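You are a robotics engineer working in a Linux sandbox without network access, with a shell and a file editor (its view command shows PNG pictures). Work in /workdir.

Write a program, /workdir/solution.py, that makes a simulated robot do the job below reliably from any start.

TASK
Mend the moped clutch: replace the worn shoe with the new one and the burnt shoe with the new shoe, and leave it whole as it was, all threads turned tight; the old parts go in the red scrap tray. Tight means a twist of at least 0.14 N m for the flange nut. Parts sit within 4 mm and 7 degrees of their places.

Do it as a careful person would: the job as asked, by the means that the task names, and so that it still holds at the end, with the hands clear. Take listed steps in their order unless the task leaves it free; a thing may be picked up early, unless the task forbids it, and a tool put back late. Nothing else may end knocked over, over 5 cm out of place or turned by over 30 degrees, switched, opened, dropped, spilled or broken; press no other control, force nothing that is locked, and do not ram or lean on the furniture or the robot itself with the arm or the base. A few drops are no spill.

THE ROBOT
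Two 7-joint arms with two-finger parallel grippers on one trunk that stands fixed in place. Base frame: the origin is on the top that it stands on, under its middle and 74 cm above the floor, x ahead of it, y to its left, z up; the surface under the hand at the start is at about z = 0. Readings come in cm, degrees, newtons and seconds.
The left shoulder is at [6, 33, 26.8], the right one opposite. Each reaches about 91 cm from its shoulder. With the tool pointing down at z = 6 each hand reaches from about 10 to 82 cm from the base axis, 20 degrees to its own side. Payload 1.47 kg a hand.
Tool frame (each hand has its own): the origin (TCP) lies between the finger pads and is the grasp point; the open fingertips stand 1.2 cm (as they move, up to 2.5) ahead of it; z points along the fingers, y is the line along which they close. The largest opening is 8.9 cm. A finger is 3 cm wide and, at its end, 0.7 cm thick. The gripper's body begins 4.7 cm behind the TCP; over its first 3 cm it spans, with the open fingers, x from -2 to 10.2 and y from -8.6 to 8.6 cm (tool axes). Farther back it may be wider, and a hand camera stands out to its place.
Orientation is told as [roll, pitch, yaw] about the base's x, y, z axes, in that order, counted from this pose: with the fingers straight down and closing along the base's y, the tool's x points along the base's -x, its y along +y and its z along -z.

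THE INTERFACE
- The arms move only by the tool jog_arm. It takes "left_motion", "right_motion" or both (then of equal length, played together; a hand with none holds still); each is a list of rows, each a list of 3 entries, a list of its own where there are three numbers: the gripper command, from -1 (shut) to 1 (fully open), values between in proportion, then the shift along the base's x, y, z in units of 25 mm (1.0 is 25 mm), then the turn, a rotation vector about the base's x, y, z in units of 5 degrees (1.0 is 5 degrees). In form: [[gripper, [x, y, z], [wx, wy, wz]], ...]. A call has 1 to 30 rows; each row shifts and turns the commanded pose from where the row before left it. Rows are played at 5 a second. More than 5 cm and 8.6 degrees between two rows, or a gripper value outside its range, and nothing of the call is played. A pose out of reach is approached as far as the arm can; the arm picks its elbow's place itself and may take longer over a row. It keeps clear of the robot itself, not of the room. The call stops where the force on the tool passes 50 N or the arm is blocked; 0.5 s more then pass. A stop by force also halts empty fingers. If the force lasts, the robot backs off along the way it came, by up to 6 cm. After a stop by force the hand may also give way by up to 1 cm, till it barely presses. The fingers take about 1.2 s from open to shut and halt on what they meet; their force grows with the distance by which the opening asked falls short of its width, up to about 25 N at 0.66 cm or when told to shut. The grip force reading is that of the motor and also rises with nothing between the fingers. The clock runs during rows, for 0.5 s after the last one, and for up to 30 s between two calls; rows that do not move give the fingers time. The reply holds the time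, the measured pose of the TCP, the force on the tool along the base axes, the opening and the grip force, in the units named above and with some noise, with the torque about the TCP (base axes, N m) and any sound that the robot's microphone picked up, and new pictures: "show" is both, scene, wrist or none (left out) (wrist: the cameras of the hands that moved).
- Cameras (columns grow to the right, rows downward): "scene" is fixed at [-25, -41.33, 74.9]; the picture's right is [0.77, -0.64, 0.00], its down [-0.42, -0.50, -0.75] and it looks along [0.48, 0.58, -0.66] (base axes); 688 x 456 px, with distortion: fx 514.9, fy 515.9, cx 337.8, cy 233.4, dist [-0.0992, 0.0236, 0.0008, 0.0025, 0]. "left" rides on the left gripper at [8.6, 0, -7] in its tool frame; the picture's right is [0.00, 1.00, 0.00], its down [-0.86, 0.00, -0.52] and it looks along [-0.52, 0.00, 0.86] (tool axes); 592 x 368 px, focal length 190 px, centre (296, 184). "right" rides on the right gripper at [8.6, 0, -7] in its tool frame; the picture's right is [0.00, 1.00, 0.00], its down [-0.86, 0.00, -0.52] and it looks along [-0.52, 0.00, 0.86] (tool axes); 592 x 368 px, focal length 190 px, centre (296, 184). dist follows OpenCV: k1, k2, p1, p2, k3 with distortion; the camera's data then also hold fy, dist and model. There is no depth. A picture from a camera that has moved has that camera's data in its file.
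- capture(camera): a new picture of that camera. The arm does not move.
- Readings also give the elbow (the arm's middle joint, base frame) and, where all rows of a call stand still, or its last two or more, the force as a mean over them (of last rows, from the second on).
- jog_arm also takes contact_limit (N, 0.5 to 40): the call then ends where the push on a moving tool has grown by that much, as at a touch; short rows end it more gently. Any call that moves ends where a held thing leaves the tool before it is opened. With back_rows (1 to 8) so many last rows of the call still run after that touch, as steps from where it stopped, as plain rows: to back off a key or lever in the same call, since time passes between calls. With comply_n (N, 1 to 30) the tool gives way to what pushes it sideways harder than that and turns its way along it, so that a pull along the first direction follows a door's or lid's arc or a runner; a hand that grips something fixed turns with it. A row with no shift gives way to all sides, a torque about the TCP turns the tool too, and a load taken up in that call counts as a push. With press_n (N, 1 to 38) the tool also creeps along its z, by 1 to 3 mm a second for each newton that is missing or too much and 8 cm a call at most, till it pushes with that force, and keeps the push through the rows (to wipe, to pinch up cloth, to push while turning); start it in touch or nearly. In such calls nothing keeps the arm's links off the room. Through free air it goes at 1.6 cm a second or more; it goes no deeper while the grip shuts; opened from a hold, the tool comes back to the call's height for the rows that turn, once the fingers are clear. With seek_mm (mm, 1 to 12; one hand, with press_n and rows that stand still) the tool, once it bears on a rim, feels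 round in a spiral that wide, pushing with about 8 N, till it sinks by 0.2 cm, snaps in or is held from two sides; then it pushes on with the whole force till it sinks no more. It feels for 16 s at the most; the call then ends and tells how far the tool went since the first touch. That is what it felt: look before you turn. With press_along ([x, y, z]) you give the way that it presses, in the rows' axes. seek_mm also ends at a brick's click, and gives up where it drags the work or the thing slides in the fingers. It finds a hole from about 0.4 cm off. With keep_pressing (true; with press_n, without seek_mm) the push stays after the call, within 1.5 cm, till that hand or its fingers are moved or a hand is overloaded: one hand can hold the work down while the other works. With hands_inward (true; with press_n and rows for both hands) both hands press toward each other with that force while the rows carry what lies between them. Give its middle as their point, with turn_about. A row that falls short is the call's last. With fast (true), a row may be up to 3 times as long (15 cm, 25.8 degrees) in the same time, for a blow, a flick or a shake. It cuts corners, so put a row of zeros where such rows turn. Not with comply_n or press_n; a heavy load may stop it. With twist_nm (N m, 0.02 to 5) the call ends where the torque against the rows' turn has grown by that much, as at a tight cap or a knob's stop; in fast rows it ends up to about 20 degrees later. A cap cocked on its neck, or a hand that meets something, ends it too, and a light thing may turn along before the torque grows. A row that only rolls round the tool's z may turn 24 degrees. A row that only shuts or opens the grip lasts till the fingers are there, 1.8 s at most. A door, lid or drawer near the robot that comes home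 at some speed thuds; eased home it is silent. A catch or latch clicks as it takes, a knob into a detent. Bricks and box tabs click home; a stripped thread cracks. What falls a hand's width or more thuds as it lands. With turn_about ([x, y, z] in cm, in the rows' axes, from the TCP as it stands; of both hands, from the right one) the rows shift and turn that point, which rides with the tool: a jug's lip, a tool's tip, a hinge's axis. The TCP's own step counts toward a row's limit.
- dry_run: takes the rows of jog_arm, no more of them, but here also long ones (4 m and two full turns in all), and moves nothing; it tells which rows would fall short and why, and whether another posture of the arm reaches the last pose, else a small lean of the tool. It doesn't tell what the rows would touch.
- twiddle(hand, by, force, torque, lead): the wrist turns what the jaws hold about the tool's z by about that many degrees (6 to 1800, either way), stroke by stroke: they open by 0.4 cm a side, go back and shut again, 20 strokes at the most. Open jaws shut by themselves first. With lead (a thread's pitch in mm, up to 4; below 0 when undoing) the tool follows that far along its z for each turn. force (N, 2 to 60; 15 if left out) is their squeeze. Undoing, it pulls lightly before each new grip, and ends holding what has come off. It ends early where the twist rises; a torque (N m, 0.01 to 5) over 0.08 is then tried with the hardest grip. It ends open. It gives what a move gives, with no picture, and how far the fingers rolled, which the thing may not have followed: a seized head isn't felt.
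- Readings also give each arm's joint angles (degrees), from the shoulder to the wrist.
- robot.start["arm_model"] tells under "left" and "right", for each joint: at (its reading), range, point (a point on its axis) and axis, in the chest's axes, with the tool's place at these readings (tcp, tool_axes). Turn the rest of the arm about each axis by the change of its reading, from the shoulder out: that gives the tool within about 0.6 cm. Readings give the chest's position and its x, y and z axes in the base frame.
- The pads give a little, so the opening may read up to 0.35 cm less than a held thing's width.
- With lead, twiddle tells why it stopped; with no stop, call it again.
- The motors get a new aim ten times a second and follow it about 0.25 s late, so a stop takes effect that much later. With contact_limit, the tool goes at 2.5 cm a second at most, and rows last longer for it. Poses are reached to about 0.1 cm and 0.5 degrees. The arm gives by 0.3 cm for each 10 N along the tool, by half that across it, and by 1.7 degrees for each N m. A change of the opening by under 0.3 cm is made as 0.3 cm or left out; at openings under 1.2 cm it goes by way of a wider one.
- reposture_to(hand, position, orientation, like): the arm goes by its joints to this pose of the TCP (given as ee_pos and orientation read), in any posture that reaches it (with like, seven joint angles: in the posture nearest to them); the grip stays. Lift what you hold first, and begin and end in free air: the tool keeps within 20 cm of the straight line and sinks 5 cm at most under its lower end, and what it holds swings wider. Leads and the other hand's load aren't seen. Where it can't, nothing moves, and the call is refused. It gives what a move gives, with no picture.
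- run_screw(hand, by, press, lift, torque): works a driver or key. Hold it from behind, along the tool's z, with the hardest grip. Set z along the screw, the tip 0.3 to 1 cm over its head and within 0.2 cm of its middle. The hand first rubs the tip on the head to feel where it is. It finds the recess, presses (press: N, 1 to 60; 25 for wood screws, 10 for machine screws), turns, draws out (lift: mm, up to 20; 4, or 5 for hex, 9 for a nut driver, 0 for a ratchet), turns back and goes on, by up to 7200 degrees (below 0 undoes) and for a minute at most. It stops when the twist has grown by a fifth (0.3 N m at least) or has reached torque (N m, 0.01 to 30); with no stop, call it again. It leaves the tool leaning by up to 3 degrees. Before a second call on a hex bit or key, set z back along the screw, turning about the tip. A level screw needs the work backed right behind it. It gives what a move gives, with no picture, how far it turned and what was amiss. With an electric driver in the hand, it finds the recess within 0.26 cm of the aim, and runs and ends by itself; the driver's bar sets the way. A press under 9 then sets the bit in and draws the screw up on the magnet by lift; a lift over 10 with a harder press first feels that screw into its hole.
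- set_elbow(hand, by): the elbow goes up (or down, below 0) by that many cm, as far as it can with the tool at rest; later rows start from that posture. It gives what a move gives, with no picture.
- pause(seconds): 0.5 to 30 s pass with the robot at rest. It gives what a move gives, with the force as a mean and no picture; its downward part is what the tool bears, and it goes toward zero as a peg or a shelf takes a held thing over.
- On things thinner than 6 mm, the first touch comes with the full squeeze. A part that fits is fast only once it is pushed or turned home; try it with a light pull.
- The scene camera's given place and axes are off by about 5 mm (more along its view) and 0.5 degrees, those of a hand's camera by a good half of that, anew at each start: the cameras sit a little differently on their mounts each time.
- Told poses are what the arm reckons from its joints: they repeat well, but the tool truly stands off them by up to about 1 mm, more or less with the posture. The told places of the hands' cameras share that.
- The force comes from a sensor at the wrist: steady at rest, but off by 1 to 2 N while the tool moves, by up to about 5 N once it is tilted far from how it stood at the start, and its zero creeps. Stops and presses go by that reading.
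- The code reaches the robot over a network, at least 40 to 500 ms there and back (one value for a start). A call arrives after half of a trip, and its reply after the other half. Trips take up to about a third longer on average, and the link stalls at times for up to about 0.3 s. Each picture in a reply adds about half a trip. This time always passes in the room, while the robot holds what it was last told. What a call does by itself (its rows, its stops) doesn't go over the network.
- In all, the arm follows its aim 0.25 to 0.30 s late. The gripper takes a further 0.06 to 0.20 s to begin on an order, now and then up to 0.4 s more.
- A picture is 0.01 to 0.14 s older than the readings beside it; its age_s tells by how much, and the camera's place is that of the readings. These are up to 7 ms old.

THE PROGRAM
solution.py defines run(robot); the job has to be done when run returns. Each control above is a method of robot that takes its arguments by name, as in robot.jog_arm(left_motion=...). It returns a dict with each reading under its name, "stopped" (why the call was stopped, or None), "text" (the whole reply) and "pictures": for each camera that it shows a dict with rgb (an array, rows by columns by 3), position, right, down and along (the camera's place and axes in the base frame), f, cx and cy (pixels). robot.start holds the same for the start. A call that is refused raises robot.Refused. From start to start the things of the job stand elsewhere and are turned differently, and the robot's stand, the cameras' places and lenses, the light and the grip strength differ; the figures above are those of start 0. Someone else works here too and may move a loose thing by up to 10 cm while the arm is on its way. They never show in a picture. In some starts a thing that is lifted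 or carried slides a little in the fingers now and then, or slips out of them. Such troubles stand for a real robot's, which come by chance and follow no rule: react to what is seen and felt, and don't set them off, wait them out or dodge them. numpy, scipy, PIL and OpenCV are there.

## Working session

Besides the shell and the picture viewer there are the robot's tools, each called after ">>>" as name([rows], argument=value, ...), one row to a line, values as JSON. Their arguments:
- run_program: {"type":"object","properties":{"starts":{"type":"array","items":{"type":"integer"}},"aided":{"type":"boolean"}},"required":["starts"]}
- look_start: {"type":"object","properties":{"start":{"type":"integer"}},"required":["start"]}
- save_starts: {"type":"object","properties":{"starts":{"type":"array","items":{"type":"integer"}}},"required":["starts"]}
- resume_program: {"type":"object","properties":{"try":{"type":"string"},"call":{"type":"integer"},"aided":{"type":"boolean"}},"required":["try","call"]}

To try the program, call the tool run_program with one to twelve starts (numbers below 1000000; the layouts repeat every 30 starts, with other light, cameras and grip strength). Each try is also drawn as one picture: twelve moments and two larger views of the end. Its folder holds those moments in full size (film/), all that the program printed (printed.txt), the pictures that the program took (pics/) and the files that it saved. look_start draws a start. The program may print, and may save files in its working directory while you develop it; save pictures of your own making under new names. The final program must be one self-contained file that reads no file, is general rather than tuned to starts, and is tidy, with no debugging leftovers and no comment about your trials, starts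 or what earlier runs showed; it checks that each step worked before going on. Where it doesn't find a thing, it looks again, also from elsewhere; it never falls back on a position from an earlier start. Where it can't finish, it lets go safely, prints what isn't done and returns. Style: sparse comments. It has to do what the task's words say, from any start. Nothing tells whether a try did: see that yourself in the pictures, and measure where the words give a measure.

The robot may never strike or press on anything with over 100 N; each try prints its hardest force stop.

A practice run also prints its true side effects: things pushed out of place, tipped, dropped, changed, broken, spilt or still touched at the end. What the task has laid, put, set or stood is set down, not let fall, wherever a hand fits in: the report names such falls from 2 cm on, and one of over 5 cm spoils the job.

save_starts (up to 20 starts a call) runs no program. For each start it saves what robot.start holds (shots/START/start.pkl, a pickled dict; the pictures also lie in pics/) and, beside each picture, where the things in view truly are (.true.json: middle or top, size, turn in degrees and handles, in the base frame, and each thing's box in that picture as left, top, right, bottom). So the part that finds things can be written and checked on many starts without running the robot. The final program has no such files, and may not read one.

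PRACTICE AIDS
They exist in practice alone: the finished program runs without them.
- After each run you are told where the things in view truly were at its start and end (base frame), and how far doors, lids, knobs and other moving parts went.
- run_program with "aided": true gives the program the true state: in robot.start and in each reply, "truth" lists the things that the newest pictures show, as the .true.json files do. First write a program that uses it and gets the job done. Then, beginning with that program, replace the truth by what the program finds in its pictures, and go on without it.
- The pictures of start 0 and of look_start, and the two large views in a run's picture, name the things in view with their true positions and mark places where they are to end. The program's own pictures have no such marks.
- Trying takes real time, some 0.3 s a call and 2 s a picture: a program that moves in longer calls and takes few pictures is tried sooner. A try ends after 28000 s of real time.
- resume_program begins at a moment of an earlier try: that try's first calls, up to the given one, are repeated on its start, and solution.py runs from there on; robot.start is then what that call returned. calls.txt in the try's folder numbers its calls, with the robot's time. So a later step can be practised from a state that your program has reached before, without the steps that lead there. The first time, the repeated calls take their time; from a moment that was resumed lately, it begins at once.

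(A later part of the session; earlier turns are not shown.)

>>> run_program(starts=[121,122,124,125,126,129,131,132,133,135,136,137])

```text
start 121: the program ran to its end; ended at 941 s after 350 calls; force stops 0; side effects: none; picture: runs/044_start121/film.png
truly, at the start (base frame, cm): new shoe middle [38.4, 12.4, 1.4], turned 123.0 degrees; new shoe middle [11.7, 16.3, 1.4], turned 147.0 degrees; blue shoe spring middle [29.7, 5.7, 5.9], turned 175.0 degrees; blue shoe spring middle [29.3, 0.3, 5.9], turned 175.0 degrees; clutch bell middle [29.5, 3.0, 6.1], turned -90.0 degrees; flange nut middle [29.5, 3.0, 9.3], turned -90.0 degrees; worn shoe middle [31.4, 2.8, 4.9], turned -90.0 degrees; burnt shoe middle [27.6, 3.2, 4.9], turned 90.0 degrees; red scrap tray top [30.5, -16.5, 0.4], turned -90.0 degrees; clutch leaflet middle [56.0, 11.1, 13.3], turned -92.0 degrees; red scrap tray middle [30.5, -16.5, 1.3], turned -90.0 degrees; long head nut middle [36.0, 40.6, 2.1], turned -90.0 degrees; thick washer middle [30.8, 40.6, 2.1], turned -90.0 degrees; red plug cap middle [41.4, 43.8, 3.4], turned -90.0 degrees; hollow dowel middle [25.6, 40.6, 1.6], turned -90.0 degrees; long head nut middle [36.0, 45.0, 2.1], turned -90.0 degrees
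truly, at the end (base frame, cm): new shoe middle [31.4, 2.9, 4.9], turned -89.0 degrees; new shoe middle [27.5, 3.2, 4.9], turned 90.0 degrees; blue shoe spring middle [29.6, 5.8, 5.9], turned 176.0 degrees; blue shoe spring middle [29.2, 0.3, 5.9], turned 176.0 degrees; clutch bell middle [29.5, 3.0, 6.1], turned -89.0 degrees; flange nut middle [29.5, 3.0, 9.3], turned -97.0 degrees; worn shoe middle [34.8, -16.2, 1.8], turned 90.0 degrees; burnt shoe middle [28.3, -16.1, 1.8], turned 91.0 degrees; red scrap tray top [30.5, -16.5, 0.4], turned -90.0 degrees; red scrap tray middle [30.5, -16.5, 1.3], turned -90.0 degrees; clutch leaflet middle [56.0, 11.1, 13.3], turned -92.0 degrees; thick washer middle [30.8, 40.6, 2.1], turned -90.0 degrees; hollow dowel middle [25.6, 40.6, 1.6], turned -90.0 degrees
The clutch has both new shoes, its nut is tight, and the old shoes are in the tray.

start 122: the program ran to its end; ended at 836 s after 326 calls; force stops 0; side effects: none; picture: runs/044_start122/film.png
truly, at the start (base frame, cm): new shoe middle [30.5, 12.8, 1.4], turned -3.0 degrees; new shoe middle [32.7, -0.1, 1.4], turned 47.0 degrees; blue shoe spring middle [19.7, 5.7, 5.9], turned 175.0 degrees; clutch bell middle [19.5, 3.0, 6.1], turned -90.0 degrees; flange nut middle [19.5, 3.0, 9.3], turned -90.0 degrees; worn shoe middle [21.4, 2.8, 4.9], turned -90.0 degrees; burnt shoe middle [17.6, 3.2, 4.9], turned 90.0 degrees; red scrap tray top [20.5, -16.5, 0.4], turned -90.0 degrees; clutch leaflet middle [51.1, 3.1, 13.3], turned -93.0 degrees; red plug cap middle [31.4, 43.8, 3.4], turned -90.0 degrees; long head nut middle [26.0, 40.6, 2.1], turned -90.0 degrees; red scrap tray middle [20.5, -16.5, 1.3], turned -90.0 degrees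; thick washer middle [20.8, 40.6, 2.1], turned -90.0 degrees; long head nut middle [26.0, 45.0, 2.1], turned -90.0 degrees; new spark plug middle [31.4, 51.6, 4.7], turned -90.0 degrees; thick washer middle [20.8, 45.0, 2.1], turned -90.0 degrees
truly, at the end (base frame, cm): new shoe middle [17.6, 3.1, 4.9], turned 90.0 degrees; new shoe middle [21.4, 2.8, 4.9], turned -90.0 degrees; blue shoe spring middle [19.7, 5.6, 5.9], turned 176.0 degrees; blue shoe spring middle [19.2, 0.2, 5.9], turned 176.0 degrees; clutch bell middle [19.5, 3.0, 6.1], turned -90.0 degrees; flange nut middle [19.5, 3.0, 9.3], turned -97.0 degrees; worn shoe middle [25.4, -16.3, 1.8], turned 89.0 degrees; burnt shoe middle [18.3, -16.2, 1.8], turned 90.0 degrees; red scrap tray top [20.5, -16.5, 0.4], turned -90.0 degrees; red scrap tray middle [20.5, -16.5, 1.3], turned -90.0 degrees; clutch leaflet middle [51.1, 3.1, 13.3], turned -93.0 degrees; thick washer middle [20.8, 40.6, 2.1], turned -90.0 degrees; hollow dowel middle [15.6, 40.6, 1.6], turned -90.0 degrees; long head nut middle [26.0, 40.6, 2.1], turned -90.0 degrees
The clutch has both new shoes, its nut is tight, and the old shoes are in the tray.

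start 124: the program ran to its end; ended at 909 s after 355 calls; force stops 0; side effects: none; picture: runs/044_start124/film.png
truly, at the start (base frame, cm): new shoe middle [34.9, 8.2, 1.4], turned -37.0 degrees; new shoe middle [16.3, 25.6, 1.4], turned -87.0 degrees; blue shoe spring middle [24.7, 10.7, 5.9], turned 175.0 degrees; blue shoe spring middle [24.3, 5.3, 5.9], turned 175.0 degrees; clutch bell middle [24.5, 8.0, 6.1], turned -90.0 degrees; flange nut middle [24.5, 8.0, 9.3], turned -90.0 degrees; worn shoe middle [26.4, 7.8, 4.9], turned -90.0 degrees; burnt shoe middle [22.5, 8.2, 4.9], turned 90.0 degrees; red scrap tray top [25.5, -11.5, 0.4], turned -90.0 degrees; clutch leaflet middle [55.4, -1.2, 13.3], turned -89.0 degrees; red plug cap middle [36.4, 48.8, 3.4], turned -90.0 degrees; long head nut middle [31.0, 45.6, 2.1], turned -90.0 degrees; thick washer middle [25.8, 45.6, 2.1], turned -90.0 degrees; long head nut middle [31.0, 50.0, 2.1], turned -90.0 degrees; red scrap tray middle [25.5, -11.5, 1.3], turned -90.0 degrees; thick washer middle [25.8, 50.0, 2.1], turned -90.0 degrees
truly, at the end (base frame, cm): new shoe middle [22.6, 8.1, 4.9], turned 90.0 degrees; new shoe middle [26.4, 7.8, 4.9], turned -90.0 degrees; blue shoe spring middle [24.7, 10.6, 5.9], turned 176.0 degrees; blue shoe spring middle [24.3, 5.2, 5.9], turned 175.0 degrees; clutch bell middle [24.5, 8.0, 6.1], turned -90.0 degrees; flange nut middle [24.5, 8.0, 9.3], turned -93.0 degrees; worn shoe middle [29.8, -12.2, 1.8], turned 90.0 degrees; burnt shoe middle [23.3, -11.3, 1.8], turned 90.0 degrees; red scrap tray top [25.5, -11.5, 0.4], turned -90.0 degrees; red scrap tray middle [25.5, -11.5, 1.3], turned -90.0 degrees; clutch leaflet middle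 [55.4, -1.2, 13.3], turned -89.0 degrees
The clutch has both new shoes, its nut is tight, and the old shoes are in the tray.

start 125: the program ran to its end; ended at 276 s after 84 calls; force stops 0; side effects: none; picture: runs/044_start125/film.png
truly, at the start (base frame, cm): new shoe middle [38.3, 28.9, 1.4], turned 106.0 degrees; new shoe middle [22.0, 27.8, 1.4], turned 60.0 degrees; blue shoe spring middle [24.7, 5.7, 5.9], turned 175.0 degrees; blue shoe spring middle [24.3, 0.3, 5.9], turned 175.0 degrees; clutch bell middle [24.5, 3.0, 6.1], turned -90.0 degrees; flange nut middle [24.5, 3.0, 9.3], turned -90.0 degrees; worn shoe middle [26.4, 2.8, 4.9], turned -90.0 degrees; burnt shoe middle [22.6, 3.2, 4.9], turned 90.0 degrees; red scrap tray top [25.5, -16.5, 0.4], turned -90.0 degrees; clutch leaflet middle [53.9, -3.8, 13.3], turned -87.0 degrees; long head nut middle [31.0, 40.6, 2.1], turned -90.0 degrees; red plug cap middle [36.4, 43.8, 3.4], turned -90.0 degrees; red scrap tray middle [25.5, -16.5, 1.3], turned -90.0 degrees; thick washer middle [25.8, 40.6, 2.1], turned -90.0 degrees; hollow dowel middle [20.6, 40.6, 1.6], turned -90.0 degrees; long head nut middle [31.0, 45.0, 2.1], turned -90.0 degrees
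truly, at the end (base frame, cm): new shoe middle [38.3, 28.9, 1.4], turned 106.0 degrees; new shoe middle [22.0, 27.8, 1.4], turned 60.0 degrees; clutch bell middle [24.5, 3.0, 6.1], turned -90.0 degrees; flange nut middle [25.6, 7.4, 7.7], turned -84.0 degrees; worn shoe middle [26.4, 2.8, 4.9], turned -90.0 degrees; red scrap tray top [25.5, -16.5, 0.4], turned -90.0 degrees; clutch leaflet middle [54.0, -3.8, 13.3], turned -87.0 degrees; red scrap tray middle [25.5, -16.5, 1.3], turned -90.0 degrees; long head nut middle [31.0, 40.6, 2.1], turned -90.0 degrees; red plug cap middle [36.4, 43.8, 3.4], turned -90.0 degrees
Stopped because the nut is not to be seen. Not done: taking the nut off; taking the bell off; taking the spring off; taking the spring off; telling the old shoes apart; scrapping the old shoe; fitting a new shoe for the old shoe; scrapping the old shoe; fitting a new shoe for the old shoe; hooking a spring on; hooking a spring on; putting the bell on; tightening the nut.

start 126: the program ran to its end; ended at 882 s after 366 calls; force stops 0; side effects: none; picture: runs/044_start126/film.png
truly, at the start (base frame, cm): new shoe middle [20.1, 23.4, 1.4], turned -142.0 degrees; new shoe middle [39.6, 22.6, 1.4], turned -158.0 degrees; blue shoe spring middle [29.7, 10.7, 5.9], turned 175.0 degrees; blue shoe spring middle [29.3, 5.3, 5.9], turned 175.0 degrees; clutch bell middle [29.5, 8.0, 6.1], turned -90.0 degrees; flange nut middle [29.5, 8.0, 9.3], turned -90.0 degrees; worn shoe middle [31.4, 7.8, 4.9], turned -90.0 degrees; burnt shoe middle [27.5, 8.2, 4.9], turned 90.0 degrees; red scrap tray top [30.5, -11.5, 0.4], turned -90.0 degrees; clutch leaflet middle [58.1, 1.8, 13.3], turned -90.0 degrees; long head nut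 middle [36.0, 45.6, 2.1], turned -90.0 degrees; red scrap tray middle [30.5, -11.5, 1.3], turned -90.0 degrees; thick washer middle [30.8, 45.6, 2.1], turned -90.0 degrees; red plug cap middle [41.4, 48.8, 3.4], turned -90.0 degrees; hollow dowel middle [25.6, 45.6, 1.6], turned -90.0 degrees; long head nut middle [36.0, 50.0, 2.1], turned -90.0 degrees
truly, at the end (base frame, cm): new shoe middle [27.6, 8.2, 4.9], turned 90.0 degrees; new shoe middle [31.5, 7.9, 4.9], turned -90.0 degrees; blue shoe spring middle [29.8, 10.7, 5.9], turned 175.0 degrees; blue shoe spring middle [29.3, 5.2, 5.9], turned 175.0 degrees; clutch bell middle [29.5, 8.0, 6.1], turned -90.0 degrees; flange nut middle [29.5, 8.0, 9.3], turned -97.0 degrees; worn shoe middle [36.0, -12.1, 1.8], turned 105.0 degrees; burnt shoe middle [29.3, -11.3, 1.8], turned 90.0 degrees; red scrap tray top [30.5, -11.5, 0.4], turned -90.0 degrees; red scrap tray middle [30.5, -11.5, 1.3], turned -90.0 degrees; clutch leaflet middle [58.1, 1.8, 13.3], turned -90.0 degrees; thick washer middle [30.8, 45.6, 2.1], turned -90.0 degrees; hollow dowel middle [25.6, 45.6, 1.6], turned -90.0 degrees; long head nut middle [36.0, 45.6, 2.1], turned -90.0 degrees
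The clutch has both new shoes, its nut is tight, and the old shoes are in the tray.

start 129: the program ran to its end; ended at 972 s after 356 calls; force stops 0; side effects: none; picture: runs/044_start129/film.png
truly, at the start (base frame, cm): new shoe middle [38.4, 9.4, 1.4], turned 171.0 degrees; new shoe middle [9.8, 17.0, 1.4], turned -138.0 degrees; blue shoe spring middle [24.7, 10.7, 5.9], turned 175.0 degrees; blue shoe spring middle [24.3, 5.3, 5.9], turned 175.0 degrees; clutch bell middle [24.5, 8.0, 6.1], turned -90.0 degrees; flange nut middle [24.5, 8.0, 9.3], turned -90.0 degrees; worn shoe middle [26.4, 7.8, 4.9], turned -90.0 degrees; burnt shoe middle [22.5, 8.2, 4.9], turned 90.0 degrees; red scrap tray top [25.5, -11.5, 0.4], turned -90.0 degrees; clutch leaflet middle [56.1, -0.6, 13.3], turned -94.0 degrees; red scrap tray middle [25.5, -11.5, 1.3], turned -90.0 degrees; red plug cap middle [36.4, 48.8, 3.4], turned -90.0 degrees; long head nut middle [31.0, 45.6, 2.1], turned -90.0 degrees; thick washer middle [25.8, 45.6, 2.1], turned -90.0 degrees; long head nut middle [31.0, 50.0, 2.1], turned -90.0 degrees; thick washer middle [25.8, 50.0, 2.1], turned -90.0 degrees
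truly, at the end (base frame, cm): new shoe middle [26.5, 7.8, 4.9], turned -91.0 degrees; new shoe middle [22.6, 8.1, 4.9], turned 91.0 degrees; blue shoe spring middle [24.7, 10.6, 5.9], turned 175.0 degrees; blue shoe spring middle [24.3, 5.2, 5.9], turned 175.0 degrees; clutch bell middle [24.5, 8.0, 6.1], turned -90.0 degrees; flange nut middle [24.5, 8.0, 9.3], turned -96.0 degrees; worn shoe middle [29.9, -11.3, 1.8], turned 90.0 degrees; burnt shoe middle [23.3, -11.3, 1.8], turned 90.0 degrees; red scrap tray top [25.5, -11.5, 0.4], turned -90.0 degrees; red scrap tray middle [25.5, -11.5, 1.3], turned -90.0 degrees; clutch leaflet middle [56.1, -0.6, 13.3], turned -94.0 degrees
The clutch has both new shoes, its nut is tight, and the old shoes are in the tray.

start 131: the program ran to its end; ended at 83 s after 51 calls; force stops 0; side effects: none; picture: runs/044_start131/film.png
truly, at the start (base frame, cm): new shoe middle [12.2, 8.5, 1.4], turned 8.0 degrees; new shoe middle [34.4, 17.1, 1.4], turned 73.0 degrees; blue shoe spring middle [29.3, -9.7, 5.9], turned 175.0 degrees; clutch bell middle [29.5, -7.0, 6.1], turned -90.0 degrees; flange nut middle [29.5, -7.0, 9.3], turned -90.0 degrees; worn shoe middle [31.4, -7.2, 4.9], turned -90.0 degrees; burnt shoe middle [27.6, -6.8, 4.9], turned 90.0 degrees; red scrap tray top [30.5, -26.5, 0.4], turned -90.0 degrees; red scrap tray middle [30.5, -26.5, 1.3], turned -90.0 degrees; clutch leaflet middle [55.8, 3.7, 13.3], turned -87.0 degrees; thick washer middle [30.8, 30.6, 2.1], turned -90.0 degrees; long head nut middle [36.0, 30.6, 2.1], turned -90.0 degrees
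truly, at the end (base frame, cm): new shoe middle [12.2, 8.5, 1.4], turned 8.0 degrees; new shoe middle [34.4, 17.1, 1.4], turned 73.0 degrees; blue shoe spring middle [29.7, -4.3, 5.9], turned 175.0 degrees; blue shoe spring middle [29.3, -9.7, 5.9], turned 175.0 degrees; clutch bell middle [29.5, -7.0, 6.1], turned -90.0 degrees; flange nut middle [29.5, -7.0, 9.3], turned -90.0 degrees; worn shoe middle [31.4, -7.2, 4.9], turned -90.0 degrees; burnt shoe middle [27.6, -6.8, 4.9], turned 90.0 degrees; red scrap tray top [30.5, -26.5, 0.4], turned -90.0 degrees; red scrap tray middle [30.5, -26.5, 1.3], turned -90.0 degrees; clutch leaflet middle [55.8, 3.7, 13.3], turned -87.0 degrees; thick washer middle [30.8, 30.6, 2.1], turned -90.0 degrees; hollow dowel middle [25.6, 30.6, 1.6], turned -90.0 degrees
Stopped because the clutch does not look as it should. Not done: measuring the clutch; taking the nut off; taking the bell off; taking the spring off; taking the spring off; telling the old shoes apart; scrapping the old shoe; fitting a new shoe for the old shoe; scrapping the old shoe; fitting a new shoe for the old shoe; hooking a spring on; hooking a spring on; putting the bell on; tightening the nut.

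start 132: the program ran to its end; ended at 2572 s after 1411 calls; force stops 2, the hardest at 83 N; side effects: none; picture: runs/044_start132/film.png
truly, at the start (base frame, cm): new shoe middle [15.1, 19.5, 1.4], turned -56.0 degrees; new shoe middle [37.9, 1.8, 1.4], turned 130.0 degrees; blue shoe spring middle [24.7, 0.7, 5.9], turned 175.0 degrees; blue shoe spring middle [24.3, -4.7, 5.9], turned 175.0 degrees; clutch bell middle [24.5, -2.0, 6.1], turned -90.0 degrees; flange nut middle [24.5, -2.0, 9.3], turned -90.0 degrees; worn shoe middle [26.4, -2.2, 4.9], turned -90.0 degrees; burnt shoe middle [22.6, -1.8, 4.9], turned 90.0 degrees; red scrap tray top [25.5, -21.5, 0.4], turned -90.0 degrees; clutch leaflet middle [55.9, -2.9, 13.3], turned -89.0 degrees; red scrap tray middle [25.5, -21.5, 1.3], turned -90.0 degrees; long head nut middle [31.0, 35.6, 2.1], turned -90.0 degrees; red plug cap middle [36.4, 38.8, 3.4], turned -90.0 degrees; thick washer middle [25.8, 35.6, 2.1], turned -90.0 degrees; long head nut middle [31.0, 40.0, 2.1], turned -90.0 degrees; hollow dowel middle [20.6, 35.6, 1.6], turned -90.0 degrees
truly, at the end (base frame, cm): new shoe middle [26.4, -2.1, 4.9], turned -90.0 degrees; new shoe middle [22.6, -1.8, 4.9], turned 90.0 degrees; blue shoe spring middle [24.7, 0.8, 5.9], turned 176.0 degrees; blue shoe spring middle [24.3, -4.7, 5.9], turned 175.0 degrees; clutch bell middle [24.5, -2.0, 6.1], turned -90.0 degrees; flange nut middle [24.5, -2.0, 9.3], turned 83.0 degrees; worn shoe middle [29.8, -22.3, 1.8], turned 90.0 degrees; burnt shoe middle [23.9, -21.3, 1.8], turned 91.0 degrees; red scrap tray top [25.5, -21.5, 0.4], turned -90.0 degrees; red scrap tray middle [25.5, -21.5, 1.3], turned -90.0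 degrees; clutch leaflet middle [55.9, -2.9, 13.3], turned -89.0 degrees; hollow dowel middle [20.6, 35.6, 1.6], turned -90.0 degrees; long head nut middle [31.0, 35.6, 2.1], turned -90.0 degrees
The clutch has both new shoes, its nut is tight, and the old shoes are in the tray.

start 133: the program ran to its end; ended at 860 s after 349 calls; force stops 0; side effects: none; picture: runs/044_start133/film.png
truly, at the start (base frame, cm): new shoe middle [34.2, 25.7, 1.4], turned 74.0 degrees; blue shoe spring middle [24.7, 10.7, 5.9], turned 175.0 degrees; blue shoe spring middle [24.3, 5.3, 5.9], turned 175.0 degrees; clutch bell middle [24.5, 8.0, 6.1], turned -90.0 degrees; flange nut middle [24.5, 8.0, 9.3], turned -90.0 degrees; worn shoe middle [26.4, 7.8, 4.9], turned -90.0 degrees; burnt shoe middle [22.5, 8.2, 4.9], turned 90.0 degrees; red scrap tray top [25.5, -11.5, 0.4], turned -90.0 degrees; clutch leaflet middle [51.1, 4.1, 13.3], turned -92.0 degrees; red plug cap middle [36.4, 48.8, 3.4], turned -90.0 degrees; new spark plug middle [36.4, 56.6, 4.7], turned -90.0 degrees; long head nut middle [31.0, 45.6, 2.1], turned -90.0 degrees; red scrap tray middle [25.5, -11.5, 1.3], turned -90.0 degrees; long head nut middle [31.0, 50.0, 2.1], turned -90.0 degrees; long head nut middle [31.0, 54.4, 2.1], turned -90.0 degrees; thick washer middle [25.8, 45.6, 2.1], turned -90.0 degrees
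truly, at the end (base frame, cm): new shoe middle [22.6, 8.1, 4.9], turned 91.0 degrees; new shoe middle [26.5, 7.8, 4.9], turned -90.0 degrees; blue shoe spring middle [24.7, 10.6, 5.9], turned 176.0 degrees; clutch bell middle [24.5, 8.0, 6.1], turned -90.0 degrees; flange nut middle [24.5, 8.0, 9.3], turned -97.0 degrees; worn shoe middle [29.9, -11.3, 1.8], turned 89.0 degrees; burnt shoe middle [23.3, -11.3, 1.8], turned 90.0 degrees; red scrap tray top [25.5, -11.5, 0.4], turned -90.0 degrees; clutch leaflet middle [51.1, 4.1, 13.3], turned -92.0 degrees; red scrap tray middle [25.5, -11.5, 1.3], turned -90.0 degrees; thick washer middle [25.8, 45.6, 2.1], turned -90.0 degrees; hollow dowel middle [20.6, 45.6, 1.6], turned -90.0 degrees; long head nut middle [31.0, 45.6, 2.1], turned -90.0 degrees
The clutch has both new shoes, its nut is tight, and the old shoes are in the tray.

start 135: the program ran to its end; ended at 1045 s after 475 calls; force stops 0; side effects: none; picture: runs/044_start135/film.png
truly, at the start (base frame, cm): new shoe middle [32.9, -1.0, 1.4], turned 104.0 degrees; new shoe middle [19.5, 13.4, 1.4], turned 48.0 degrees; blue shoe spring middle [19.7, 0.7, 5.9], turned 175.0 degrees; clutch bell middle [19.5, -2.0, 6.1], turned -90.0 degrees; flange nut middle [19.5, -2.0, 9.3], turned -90.0 degrees; worn shoe middle [21.4, -2.2, 4.9], turned -90.0 degrees; burnt shoe middle [17.6, -1.8, 4.9], turned 90.0 degrees; red scrap tray top [20.5, -21.5, 0.4], turned -90.0 degrees; clutch leaflet middle [52.2, -12.9, 13.3], turned -89.0 degrees; red scrap tray middle [20.5, -21.5, 1.3], turned -90.0 degrees; long head nut middle [26.0, 35.6, 2.1], turned -90.0 degrees; red plug cap middle [31.4, 38.8, 3.4], turned -90.0 degrees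; long head nut middle [26.0, 40.0, 2.1], turned -90.0 degrees
truly, at the end (base frame, cm): new shoe middle [17.6, -1.9, 4.9], turned 90.0 degrees; new shoe middle [21.5, -2.2, 4.9], turned -91.0 degrees; blue shoe spring middle [19.7, 0.7, 5.9], turned 175.0 degrees; blue shoe spring middle [19.2, -4.7, 5.9], turned 175.0 degrees; clutch bell middle [19.5, -2.0, 6.1], turned -89.0 degrees; flange nut middle [19.5, -2.0, 9.3], turned -93.0 degrees; worn shoe middle [25.3, -21.7, 1.8], turned 135.0 degrees; burnt shoe middle [17.8, -21.5, 1.8], turned 151.0 degrees; red scrap tray top [20.5, -21.5, 0.4], turned -90.0 degrees; red scrap tray middle [20.5, -21.5, 1.3], turned -90.0 degrees; clutch leaflet middle [52.2, -12.9, 13.3], turned -89.0 degrees; thick washer middle [20.8, 35.6, 2.1], turned -90.0 degrees; hollow dowel middle [15.6, 35.6, 1.6], turned -90.0 degrees
The clutch has both new shoes, its nut is tight, and the old shoes are in the tray.

start 136: the program ran to its end; ended at 940 s after 368 calls; force stops 0; side effects: none; picture: runs/044_start136/film.png
truly, at the start (base frame, cm): new shoe middle [25.0, 24.2, 1.4], turned -125.0 degrees; new shoe middle [27.9, 11.6, 1.4], turned -41.0 degrees; blue shoe spring middle [24.7, 0.7, 5.9], turned 175.0 degrees; blue shoe spring middle [24.3, -4.7, 5.9], turned 175.0 degrees; clutch bell middle [24.5, -2.0, 6.1], turned -90.0 degrees; flange nut middle [24.5, -2.0, 9.3], turned -90.0 degrees; worn shoe middle [26.4, -2.2, 4.9], turned -90.0 degrees; burnt shoe middle [22.6, -1.8, 4.9], turned 90.0 degrees; red scrap tray top [25.5, -21.5, 0.4], turned -90.0 degrees; clutch leaflet middle [54.9, -2.0, 13.3], turned -89.0 degrees; red scrap tray middle [25.5, -21.5, 1.3],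 turned -90.0 degrees; long head nut middle [31.0, 35.6, 2.1], turned -90.0 degrees; red plug cap middle [36.4, 38.8, 3.4], turned -90.0 degrees; thick washer middle [25.8, 35.6, 2.1], turned -90.0 degrees
truly, at the end (base frame, cm): new shoe middle [26.5, -2.1, 4.9], turned -90.0 degrees; new shoe middle [22.6, -1.9, 4.9], turned 90.0 degrees; blue shoe spring middle [24.7, 0.7, 5.9], turned 176.0 degrees; blue shoe spring middle [24.3, -4.8, 5.9], turned 175.0 degrees; clutch bell middle [24.5, -2.0, 6.1], turned -90.0 degrees; flange nut middle [24.5, -2.0, 9.3], turned 81.0 degrees; worn shoe middle [30.3, -21.3, 1.8], turned 90.0 degrees; burnt shoe middle [23.3, -21.3, 1.8], turned 90.0 degrees; red scrap tray top [25.5, -21.5, 0.4], turned -90.0 degrees; red scrap tray middle [25.5, -21.5, 1.3], turned -90.0 degrees; clutch leaflet middle [54.9, -2.0, 13.3], turned -89.0 degrees; thick washer middle [25.8, 35.6, 2.1], turned -90.0 degrees; hollow dowel middle [20.6, 35.6, 1.6], turned -90.0 degrees; long head nut middle [31.0, 35.6, 2.1], turned -90.0 degrees
The clutch has both new shoes, its nut is tight, and the old shoes are in the tray.

start 137: the program ran to its end; ended at 862 s after 354 calls; force stops 0; side effects: none; picture: runs/044_start137/film.png
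truly, at the start (base frame, cm): new shoe middle [1.1, 11.2, 1.4], turned 89.0 degrees; new shoe middle [27.2, 27.2, 1.4], turned 143.0 degrees; blue shoe spring middle [19.7, 5.7, 5.9], turned 175.0 degrees; blue shoe spring middle [19.3, 0.3, 5.9], turned 175.0 degrees; clutch bell middle [19.5, 3.0, 6.1], turned -90.0 degrees; flange nut middle [19.5, 3.0, 9.3], turned -90.0 degrees; worn shoe middle [21.4, 2.8, 4.9], turned -90.0 degrees; burnt shoe middle [17.6, 3.2, 4.9], turned 90.0 degrees; red scrap tray top [20.5, -16.5, 0.4], turned -90.0 degrees; clutch leaflet middle [52.4, 1.1, 13.3], turned -89.0 degrees; red scrap tray middle [20.5, -16.5, 1.3], turned -90.0 degrees; red plug cap middle [31.4, 43.8, 3.4], turned -90.0 degrees; long head nut middle [26.0, 40.6, 2.1], turned -90.0 degrees; thick washer middle [20.8, 40.6, 2.1], turned -90.0 degrees; long head nut middle [26.0, 45.0, 2.1], turned -90.0 degrees
truly, at the end (base frame, cm): new shoe middle [17.6, 3.1, 4.9], turned 91.0 degrees; new shoe middle [21.4, 2.9, 4.9], turned -90.0 degrees; blue shoe spring middle [19.7, 5.6, 5.9], turned 176.0 degrees; blue shoe spring middle [19.3, 0.2, 5.9], turned 176.0 degrees; clutch bell middle [19.5, 3.0, 6.1], turned -90.0 degrees; flange nut middle [19.5, 3.0, 9.3], turned -126.0 degrees; worn shoe middle [24.8, -17.3, 1.8], turned 90.0 degrees; burnt shoe middle [18.3, -16.3, 1.8], turned 90.0 degrees; red scrap tray top [20.5, -16.5, 0.4], turned -90.0 degrees; red scrap tray middle [20.5, -16.5, 1.3], turned -90.0 degrees; clutch leaflet middle [52.4, 1.1, 13.3], turned -89.0 degrees; thick washer middle [20.8, 40.6, 2.1], turned -90.0 degrees; hollow dowel middle [15.6, 40.6, 1.6], turned -90.0 degrees; long head nut middle [26.0, 40.6, 2.1],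 turned -90.0 degrees
The clutch has both new shoes, its nut is tight, and the old shoes are in the tray.
```

```bash
cd /workdir && ls && ls runs | tail -20 && wc -l src/*.py && cat mk3.sh final.sh
```

```text
c1.py
devlib.py
dl.sh
e1.py
e10.py
e11.py
e12.py
e13.py
e14.py
e15.py
e16.py
e17.py
e18.py
e2.py
e3.py
e4.py
e5.py
e6.py
e7.py
e8.py
e9.py
ed.py
elib.py
final.sh
g1.py
g2.py
g3.py
geo.py
k1.py
k2.py
k3.py
lib.py
lint.py
mk.sh
mk2.sh
mk3.sh
mont.py
o1.py
old
ortho.py
p1.py
p2.py
p3.py
p4.py
p5.py
pics
runs
se.py
shoes_list.txt
shots
show.py
solution.py
src
start0
t1.py
t10.py
t11.py
t12.py
t13.py
t14.py
t15.py
t16.py
t17.py
t18.py
t19.py
t2.py
t20.py
t21.py
t22.py
t23.py
t24.py
t25.py
t26.py
t27.py
t28.py
t29.py
t3.py
t4.py
t5.py
t6.py
t7.py
t8.py
t9.py
truth.py
v
x1.py
x2.py
x3.py
x4.py
x5.py
xdrill.py
xins.py
042_start27
042_start3
043_start0
043_start14
043_start21
043_start27
043_start3
043_start8
044_start121
044_start122
044_start124
044_start125
044_start126
044_start129
044_start131
044_start132
044_start133
044_start135
044_start136
044_start137
  320 src/a_arm.py
  474 src/b_vision.py
  156 src/c_bench.py
  528 src/d_worker.py
   98 src/dev.py
    8 src/dev0.py
  291 src/e_repair.py
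   16 src/f_run.py
 1891 total
#!/bin/bash
# usage: mk3.sh last [run_folder state_number]
cd /workdir; cat src/a_arm.py src/b_vision.py src/c_bench.py src/d_worker.py src/e_repair.py src/dev.py > solution.py
echo "LAST = $1" >> solution.py
if [ -n "$2" ]; then f=runs/$2/state$(printf %02d $3).txt; echo "STATE = '$(tail -1 $f)'" >> solution.py; echo "resume $2 at call $(head -1 $f)"; else echo "STATE = None" >> solution.py; fi
python -c "import ast;ast.parse(open('/workdir/solution.py').read())"; python -m pyflakes solution.py 2>/dev/null
exit 0
#!/bin/bash
cd /workdir; cat src/a_arm.py src/b_vision.py src/c_bench.py src/d_worker.py src/e_repair.py src/f_run.py | grep -v '^ *note(' > solution.py
python -c "import ast;ast.parse(open('/workdir/solution.py').read())"; grep -n "note(\|fmt(" solution.py; wc -l solution.py
```

```bash
cd /workdir && cat src/e_repair.py
```

```text
# ---------------------------------------------------------------- the repair

BELL_SEAT, NUT_SEAT = pose(z=3.56), pose(z=8.6)
SHOE_SEATS = [pose(z=3.5, yaw=yaw) for yaw in (-90, 90)]
SPRING_SEATS = [pose(yaw=yaw) @ pose(y=2.728, z=5.34) for yaw in (-5, 175)]
SWING = 45.
THREAD, PITCH, TORQUE = .85, 1.25, .22


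def swung(angle):
    """A shoe's move as it swings out about its pin."""
    return pose(*PIVOT, -angle) @ pose(*-PIVOT)


class Repair(Worker):
    def add(self, name, shape, offset, holder=None):
        self.parts.append(Part(name, shape, offset, holder))
        return self.parts[-1]

    def survey(self):
        right = Arm(self.robot, 'right')
        right.go(at_height(right.aim, 36))
        right.reposture(tool(38, -38, 36, 180))
        self.views = []
        for view in self.overviews():
            self.views.append(view)
            if len(self.views) >= 5:
                plates, trays, shoes = (self.sightings(shape, self.views, cell=.4) for shape in (PLATE, TRAY, SHOE))
                if plates and trays and len(shoes) > 1:
                    break
        else:
            raise Mishap('the clutch, the tray and two new shoes are not all to be seen')
        self.plate = self.add('clutch', PLATE, pose(*plates[0][:3, 3], wrap(yaw_of(plates[0]), 180)))
        self.tray = self.add('scrap tray', TRAY, trays[0])
        self.new = [self.add('new shoe', SHOE, T) for T in shoes[:2]]
        self.old = [self.add('old shoe', OLD_SHOE, seat, self.plate) for seat in SHOE_SEATS]
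        self.springs = [self.add('spring', SPRING, seat, self.plate) for seat in SPRING_SEATS]
        self.bell = self.add('bell', BELL, BELL_SEAT, self.plate)
        self.nut = self.add('nut', NUT, NUT_SEAT, self.plate)
        self.add('carrier', CARRIER, EYE, self.plate)
        self.floor = Floor(self.views, self.solids())

    def calibrate(self):
        """Finds how the hand camera sits on its mount from four sides of the clutch."""
        views = self.circle(self.plate.pose, 17, (135, 45, -45, -135))
        members = [(PLATE, EYE), (BELL, BELL_SEAT), (NUT, NUT_SEAT)]
        fit = views and Fit(members, views, self.plate.pose, (1, 1, 0, 0, 0, 3), self.solids(),
                            (10, 8, 6, 4, 2.5, 1.5, 1.5), (.3,) * 6)
        if len(views) < 3 or not fit.good:
            raise Mishap('the clutch does not look as it should')
        note('calibrated', len(views), fit, self.plate.pose, fit.mount[:3, 3], difference(EYE, fit.mount)[1])
        self.camera_error = fit.mount
        self.plate.place(fit.pose)
        for view in self.views:
            view.camera = view.camera @ fit.mount
        for part in [self.tray] + self.new:
            self.refit(part, self.views, (.5, .5, 0, 0, 0, 3))

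    def undo_nut(self):
        """Unscrews the nut two turns at a time, each from the far side of the wrist's range."""
        arm, nut = self.arm, self.nut
        self.reach_for(nut, sorted(NUT.grips, key=lambda grip: abs(arm.roll(nut.pose @ grip.pose) + 90))[:1], 3.5)
        start = nut.pose @ nut.grip.pose
        arm.settle(raised(start, 2))
        arm.lower(start)
        for turns in range(2, 20, 2):
            stopped = arm.call('twiddle', hand=arm.hand, by=-720, force=30, lead=-PITCH)
            note('twiddle', stopped, fmt(arm.pose), arm.width, arm.reading('joint angles').round())
            if 'come off' in stopped:
                arm.opening, arm.held_width, self.held_by = 0, arm.width, nut.grip
                nut.holder, nut.offset = arm, inv(nut.grip.pose)
                return self.draw(nut)
            arm.follow(arm.sweep(raised(start, min(turns * PITCH / 10, THREAD)), 1))
        raise Mishap('the nut does not come off')

    def put_aside(self, part):
        if part is self.nut and part.holder is self.plate:
            self.undo_nut()
        for _ in range(8):
            if part.upright:
                return
            self.fetch(part)
            self.park(part)
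        raise Mishap(f'the {part.name} does not come to lie upright')

    def tell_shoes_apart(self):
        """Puts the worn shoe first: the burnt one is the darker."""
        self.must_travel(self.arm.over(self.plate.pose, 17))
        view = self.sight_clutch()
        faces = {shoe: apply(shoe.pose, SHOE.face)[None] for shoe in self.old}
        self.old.sort(key=lambda shoe: -np.median(view.sample(view.light, faces[shoe])))
        note('shades', [float(np.median(view.sample(view.light, faces[shoe]))) for shoe in self.old], fmt(self.old[0].pose))
        self.old[0].name, self.old[1].name = 'worn shoe', 'burnt shoe'

    def sight_swing(self, shoe):
        """Takes a picture and finds how far a shoe is swung out; False if that is not to be seen."""
        views, spread, was = [self.sight_clutch()], (.1, .1, .1, 2, 2, 3), shoe.offset
        for offset in [was] + [shoe.seat @ swung(angle) for angle in range(0, 60, 5)]:
            shoe.offset = offset
            if self.refit(shoe, views, spread):
                return True
        shoe.offset = was
        return False

    def swing(self, shoe, end, slack=0.):
        """Swings a shoe about its pin to an angle, lifting it a little by its free post."""
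        arm = self.arm

        def pinch(angle, side, lift=0.):
            return self.plate.pose @ shoe.seat @ swung(angle) @ tool(*POSTS[1, :2], 4.55 + lift, side)

        def angle():
            return wrap(yaw_of(shoe.seat) - yaw_of(shoe.offset))

        sides = sorted((156.25, -23.75), key=lambda side: max(arm.strain(pinch(a, side)) for a in (0, SWING)))
        for _ in range(5):
            arm.opening, expected = 2., angle()
            side = next((side for side in sides if self.travel(pinch(expected, side, 4.5), pinch(end, side))), None)
            if side is None:
                raise Mishap(f'the {shoe.name} is out of reach')
            seen, start = self.sight_swing(shoe), angle()
            if seen and abs(start - end) < slack:
                return
            if abs(start - expected) > 8:
                continue
            arm.settle(pinch(start, side, 1.4), .08)
            arm.lower(pinch(start, side))
            done = .25 < arm.grip(0) < .7
            if done:
                path = [pinch(a, side, .3) for a in np.linspace(start, end, 2 + int(abs(end - start) / 3.5))]
                done = not arm.follow(line(arm.aim, path[0], .15) + path, contact_limit=12) and arm.width > .25
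                if done:
                    arm.settle(pinch(end, side, .3), limit=4)
                    arm.lower(pinch(end, side, .08), 5)
                shoe.offset = shoe.seat @ swung(end + wrap(yaw_of(pinch(end, side)) - yaw_of(arm.pose)))
            note('swung', done, start, arm.width, fmt(arm.pose), fmt(pinch(end, side)), arm.reading('wrist_force'))
            arm.grip(2.)
            arm.follow(line(arm.aim, raised(arm.aim, 2), .6))
            if done:
                return
            if not seen:
                return self.locate(shoe)
        raise Mishap(f'the {shoe.name} does not swing on its pin')

    def scrap(self, shoe):
        """Lays the held shoe in the tray, as far back as it goes, and sees how it lies."""
        grip, hand, taken = inv(shoe.offset), self.held_by.hand, []
        rest = self.righted(shoe.shape, grip, hand, 30 if tilt_of(grip @ DOWN) < 30 else 1)
        rest = pose(*-apply(rest, shoe.shape.points).mean(0)[:2]) @ rest
        points = np.vstack([shoe.shape.points, apply(grip, hand)])
        for tries in range(5):
            self.floor.update(self.solids(but=[self.arm]) + taken)
            ranked = []
            for x, y, yaw in itertools.product(np.arange(-6, 6.1, .5), (-2, -1, 0, 1, 2), range(0, 360, 15)):
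                T = self.tray.pose @ pose(x, y, .4, yaw) @ rest
                room = self.floor.room(apply(T, points))
                if room > 0:
                    ranked.append((6 / min(room, 1) - apply(T, shoe.shape.points)[:, 0].min(), T))
            place = self.carry(shoe, (T for _, T in sorted(ranked, key=lambda option: option[0])))
            was, view = self.tray.pose, self.look()
            if self.held_by in SHOE.grips:
                self.sight_load(view)
            if not self.refit(self.tray, [view], (.4, .4, 0, 0, 0, 3), (14, 9, 6, 4, 2.5, 1.5)):
                self.search(self.tray)
            elif self.set_down(shoe, self.tray.pose @ inv(was) @ place, tries):
                views = self.circle(pose(*apply(shoe.pose, shoe.shape.middle)), 14, (45, -45), 2)
                if not views or not self.refit(shoe, views, (.4, .4, .1, 2, 2, 4)):
                    self.locate(shoe)
                return
            else:
                taken.append(prism(ring(2, centre=apply(place, shoe.shape.middle)), 0, 3))
        raise Mishap(f'the {shoe.name} could not be laid in the tray')

    def in_tray(self, shoe):
        body = apply(inv(self.tray.pose) @ shoe.pose, shoe.shape.points)
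        return not shoe.holder and (abs(body[:, :2]) < [9.6, 7.6]).all()

    def remove_shoe(self, shoe):
        if shoe.holder is self.plate:
            self.swing(shoe, SWING, 4)
        for tries in range(5):
            try:
                self.fetch(shoe)
            except Mishap:
                if not self.in_tray(shoe):
                    raise
            else:
                on_edge = abs(shoe.pose[2, 2]) < .7
                (self.park if on_edge and tries < 2 else self.scrap)(shoe)
            if self.in_tray(shoe):
                return shoe.place(shoe.pose, self.tray)
        raise Mishap(f'the {shoe.name} does not lie in the tray')

    def fit_shoe(self, k):
        shoe = self.new[k]
        shoe.seat, shoe.grip = self.old[k].seat, self.old[k].grip
        for _ in range(4):
            if shoe.holder is not self.plate:
                self.bring_home(shoe, shoe.seat @ swung(SWING))
                self.release(shoe, shoe.pose, self.plate)
            self.swing(shoe, 0)
            if shoe.holder is self.plate and self.sits(shoe, shoe.seat, 1.3):
                return
        raise Mishap('a new shoe does not sit right')

    def refit_part(self, part, seat):
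        for _ in range(4):
            self.bring_home(part, seat)
            self.release(part, self.plate.pose @ seat, self.plate)
            if self.sits(part, seat):
                return
        raise Mishap(f'the {part.name} does not sit right')

    def fit_spring(self, k):
        spring = self.springs[k]
        posts = np.vstack([apply(shoe.offset, POSTS) for shoe in self.new])
        ends = np.array([posts[norm(posts - eye, axis=1).argmin()] for eye in apply(spring.seat, SPRING.eyes)])
        x, y, _ = ends[0] - ends[1]
        note('span', np.hypot(x, y))
        self.refit_part(spring, pose(*ends.mean(0)[:2], spring.seat[2, 3], np.degrees(np.arctan2(y, x))))

    def tighten_nut(self):
        """Screws the nut down from the start of its thread; True if it has come to be tight on the bell."""
        arm, nut, start = self.arm, self.nut, self.arm.aim
        arm.held_width = 0
        for _ in range(8):
            stopped = arm.call('twiddle', hand=arm.hand, by=720, force=30, lead=PITCH, torque=TORQUE)
            note('twiddle', stopped, fmt(arm.pose), arm.width, arm.reading('joint angles').round())
            arm.opening, gap = nut.grip.opening, arm.z - (self.plate.pose @ nut.seat @ inv(nut.offset))[2, 3]
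            if stopped or gap < -.3:
                break
            arm.follow(arm.sweep(at_height(start, arm.z), 1))
        note('gap', gap)
        self.release(nut, at_height(level(nut.pose), nut.seat[2, 3] + max(gap, 0)), self.plate)
        return 'torque asked for' in stopped and gap < .3

    def fit_nut(self):
        arm, nut = self.arm, self.nut
        starts = [raised(nut.seat, THREAD) @ pose(yaw=yaw) for yaw in range(0, 360, 60)]
        for _ in range(3):
            if nut.holder is self.plate:
                self.undo_nut()
            self.bring_home(nut, min(starts, key=lambda T: abs(arm.roll(self.plate.pose @ T @ nut.grip.pose) - 90)))
            if self.tighten_nut():
                return
        raise Mishap('the nut is not tight')

    def steps(self):
        yield 'finding the parts', self.survey
        yield 'measuring the clutch', self.calibrate
        for part in [self.nut, self.bell] + self.springs:
            yield f'taking the {part.name} off', partial(self.put_aside, part)
        yield 'telling the old shoes apart', self.tell_shoes_apart
        for k, old in enumerate(self.old):
            yield f'scrapping the {old.name}', partial(self.remove_shoe, old)
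            yield f'fitting a new shoe for the {old.name}', partial(self.fit_shoe, k)
        for k in (0, 1):
            yield 'hooking a spring on', partial(self.fit_spring, k)
        yield 'putting the bell on', partial(self.refit_part, self.bell, BELL_SEAT)
        yield 'tightening the nut', self.fit_nut

    def persist(self, step):
        """Does a step; goes on with it after a slip, and tries once more after another mishap."""
        slips, retries = 6, 1
        while True:
            try:
                return step()
            except Dropped:
                note('DROPPED', self.load.name, fmt(self.load.pose), self.arm.width)
                slips -= 1
                self.let_go()
                if not slips:
                    raise
            except Mishap:
                note('MISHAP', repr(__import__('sys').exc_info()[1]))
                retries -= 1
                if retries < 0 or not self.floor:
                    raise
                self.rise(16)

    def withdraw(self):
        """Puts down what is still in the hand and takes the hand clear."""
        if self.load:
            with suppress(Mishap, self.robot.Refused):
                self.park(self.load)
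        if self.load:
            self.arm.lower(at_height(self.arm.aim, 2.6), 3, .4)
            self.release(self.load, self.load.pose)
        self.rise(24)
```

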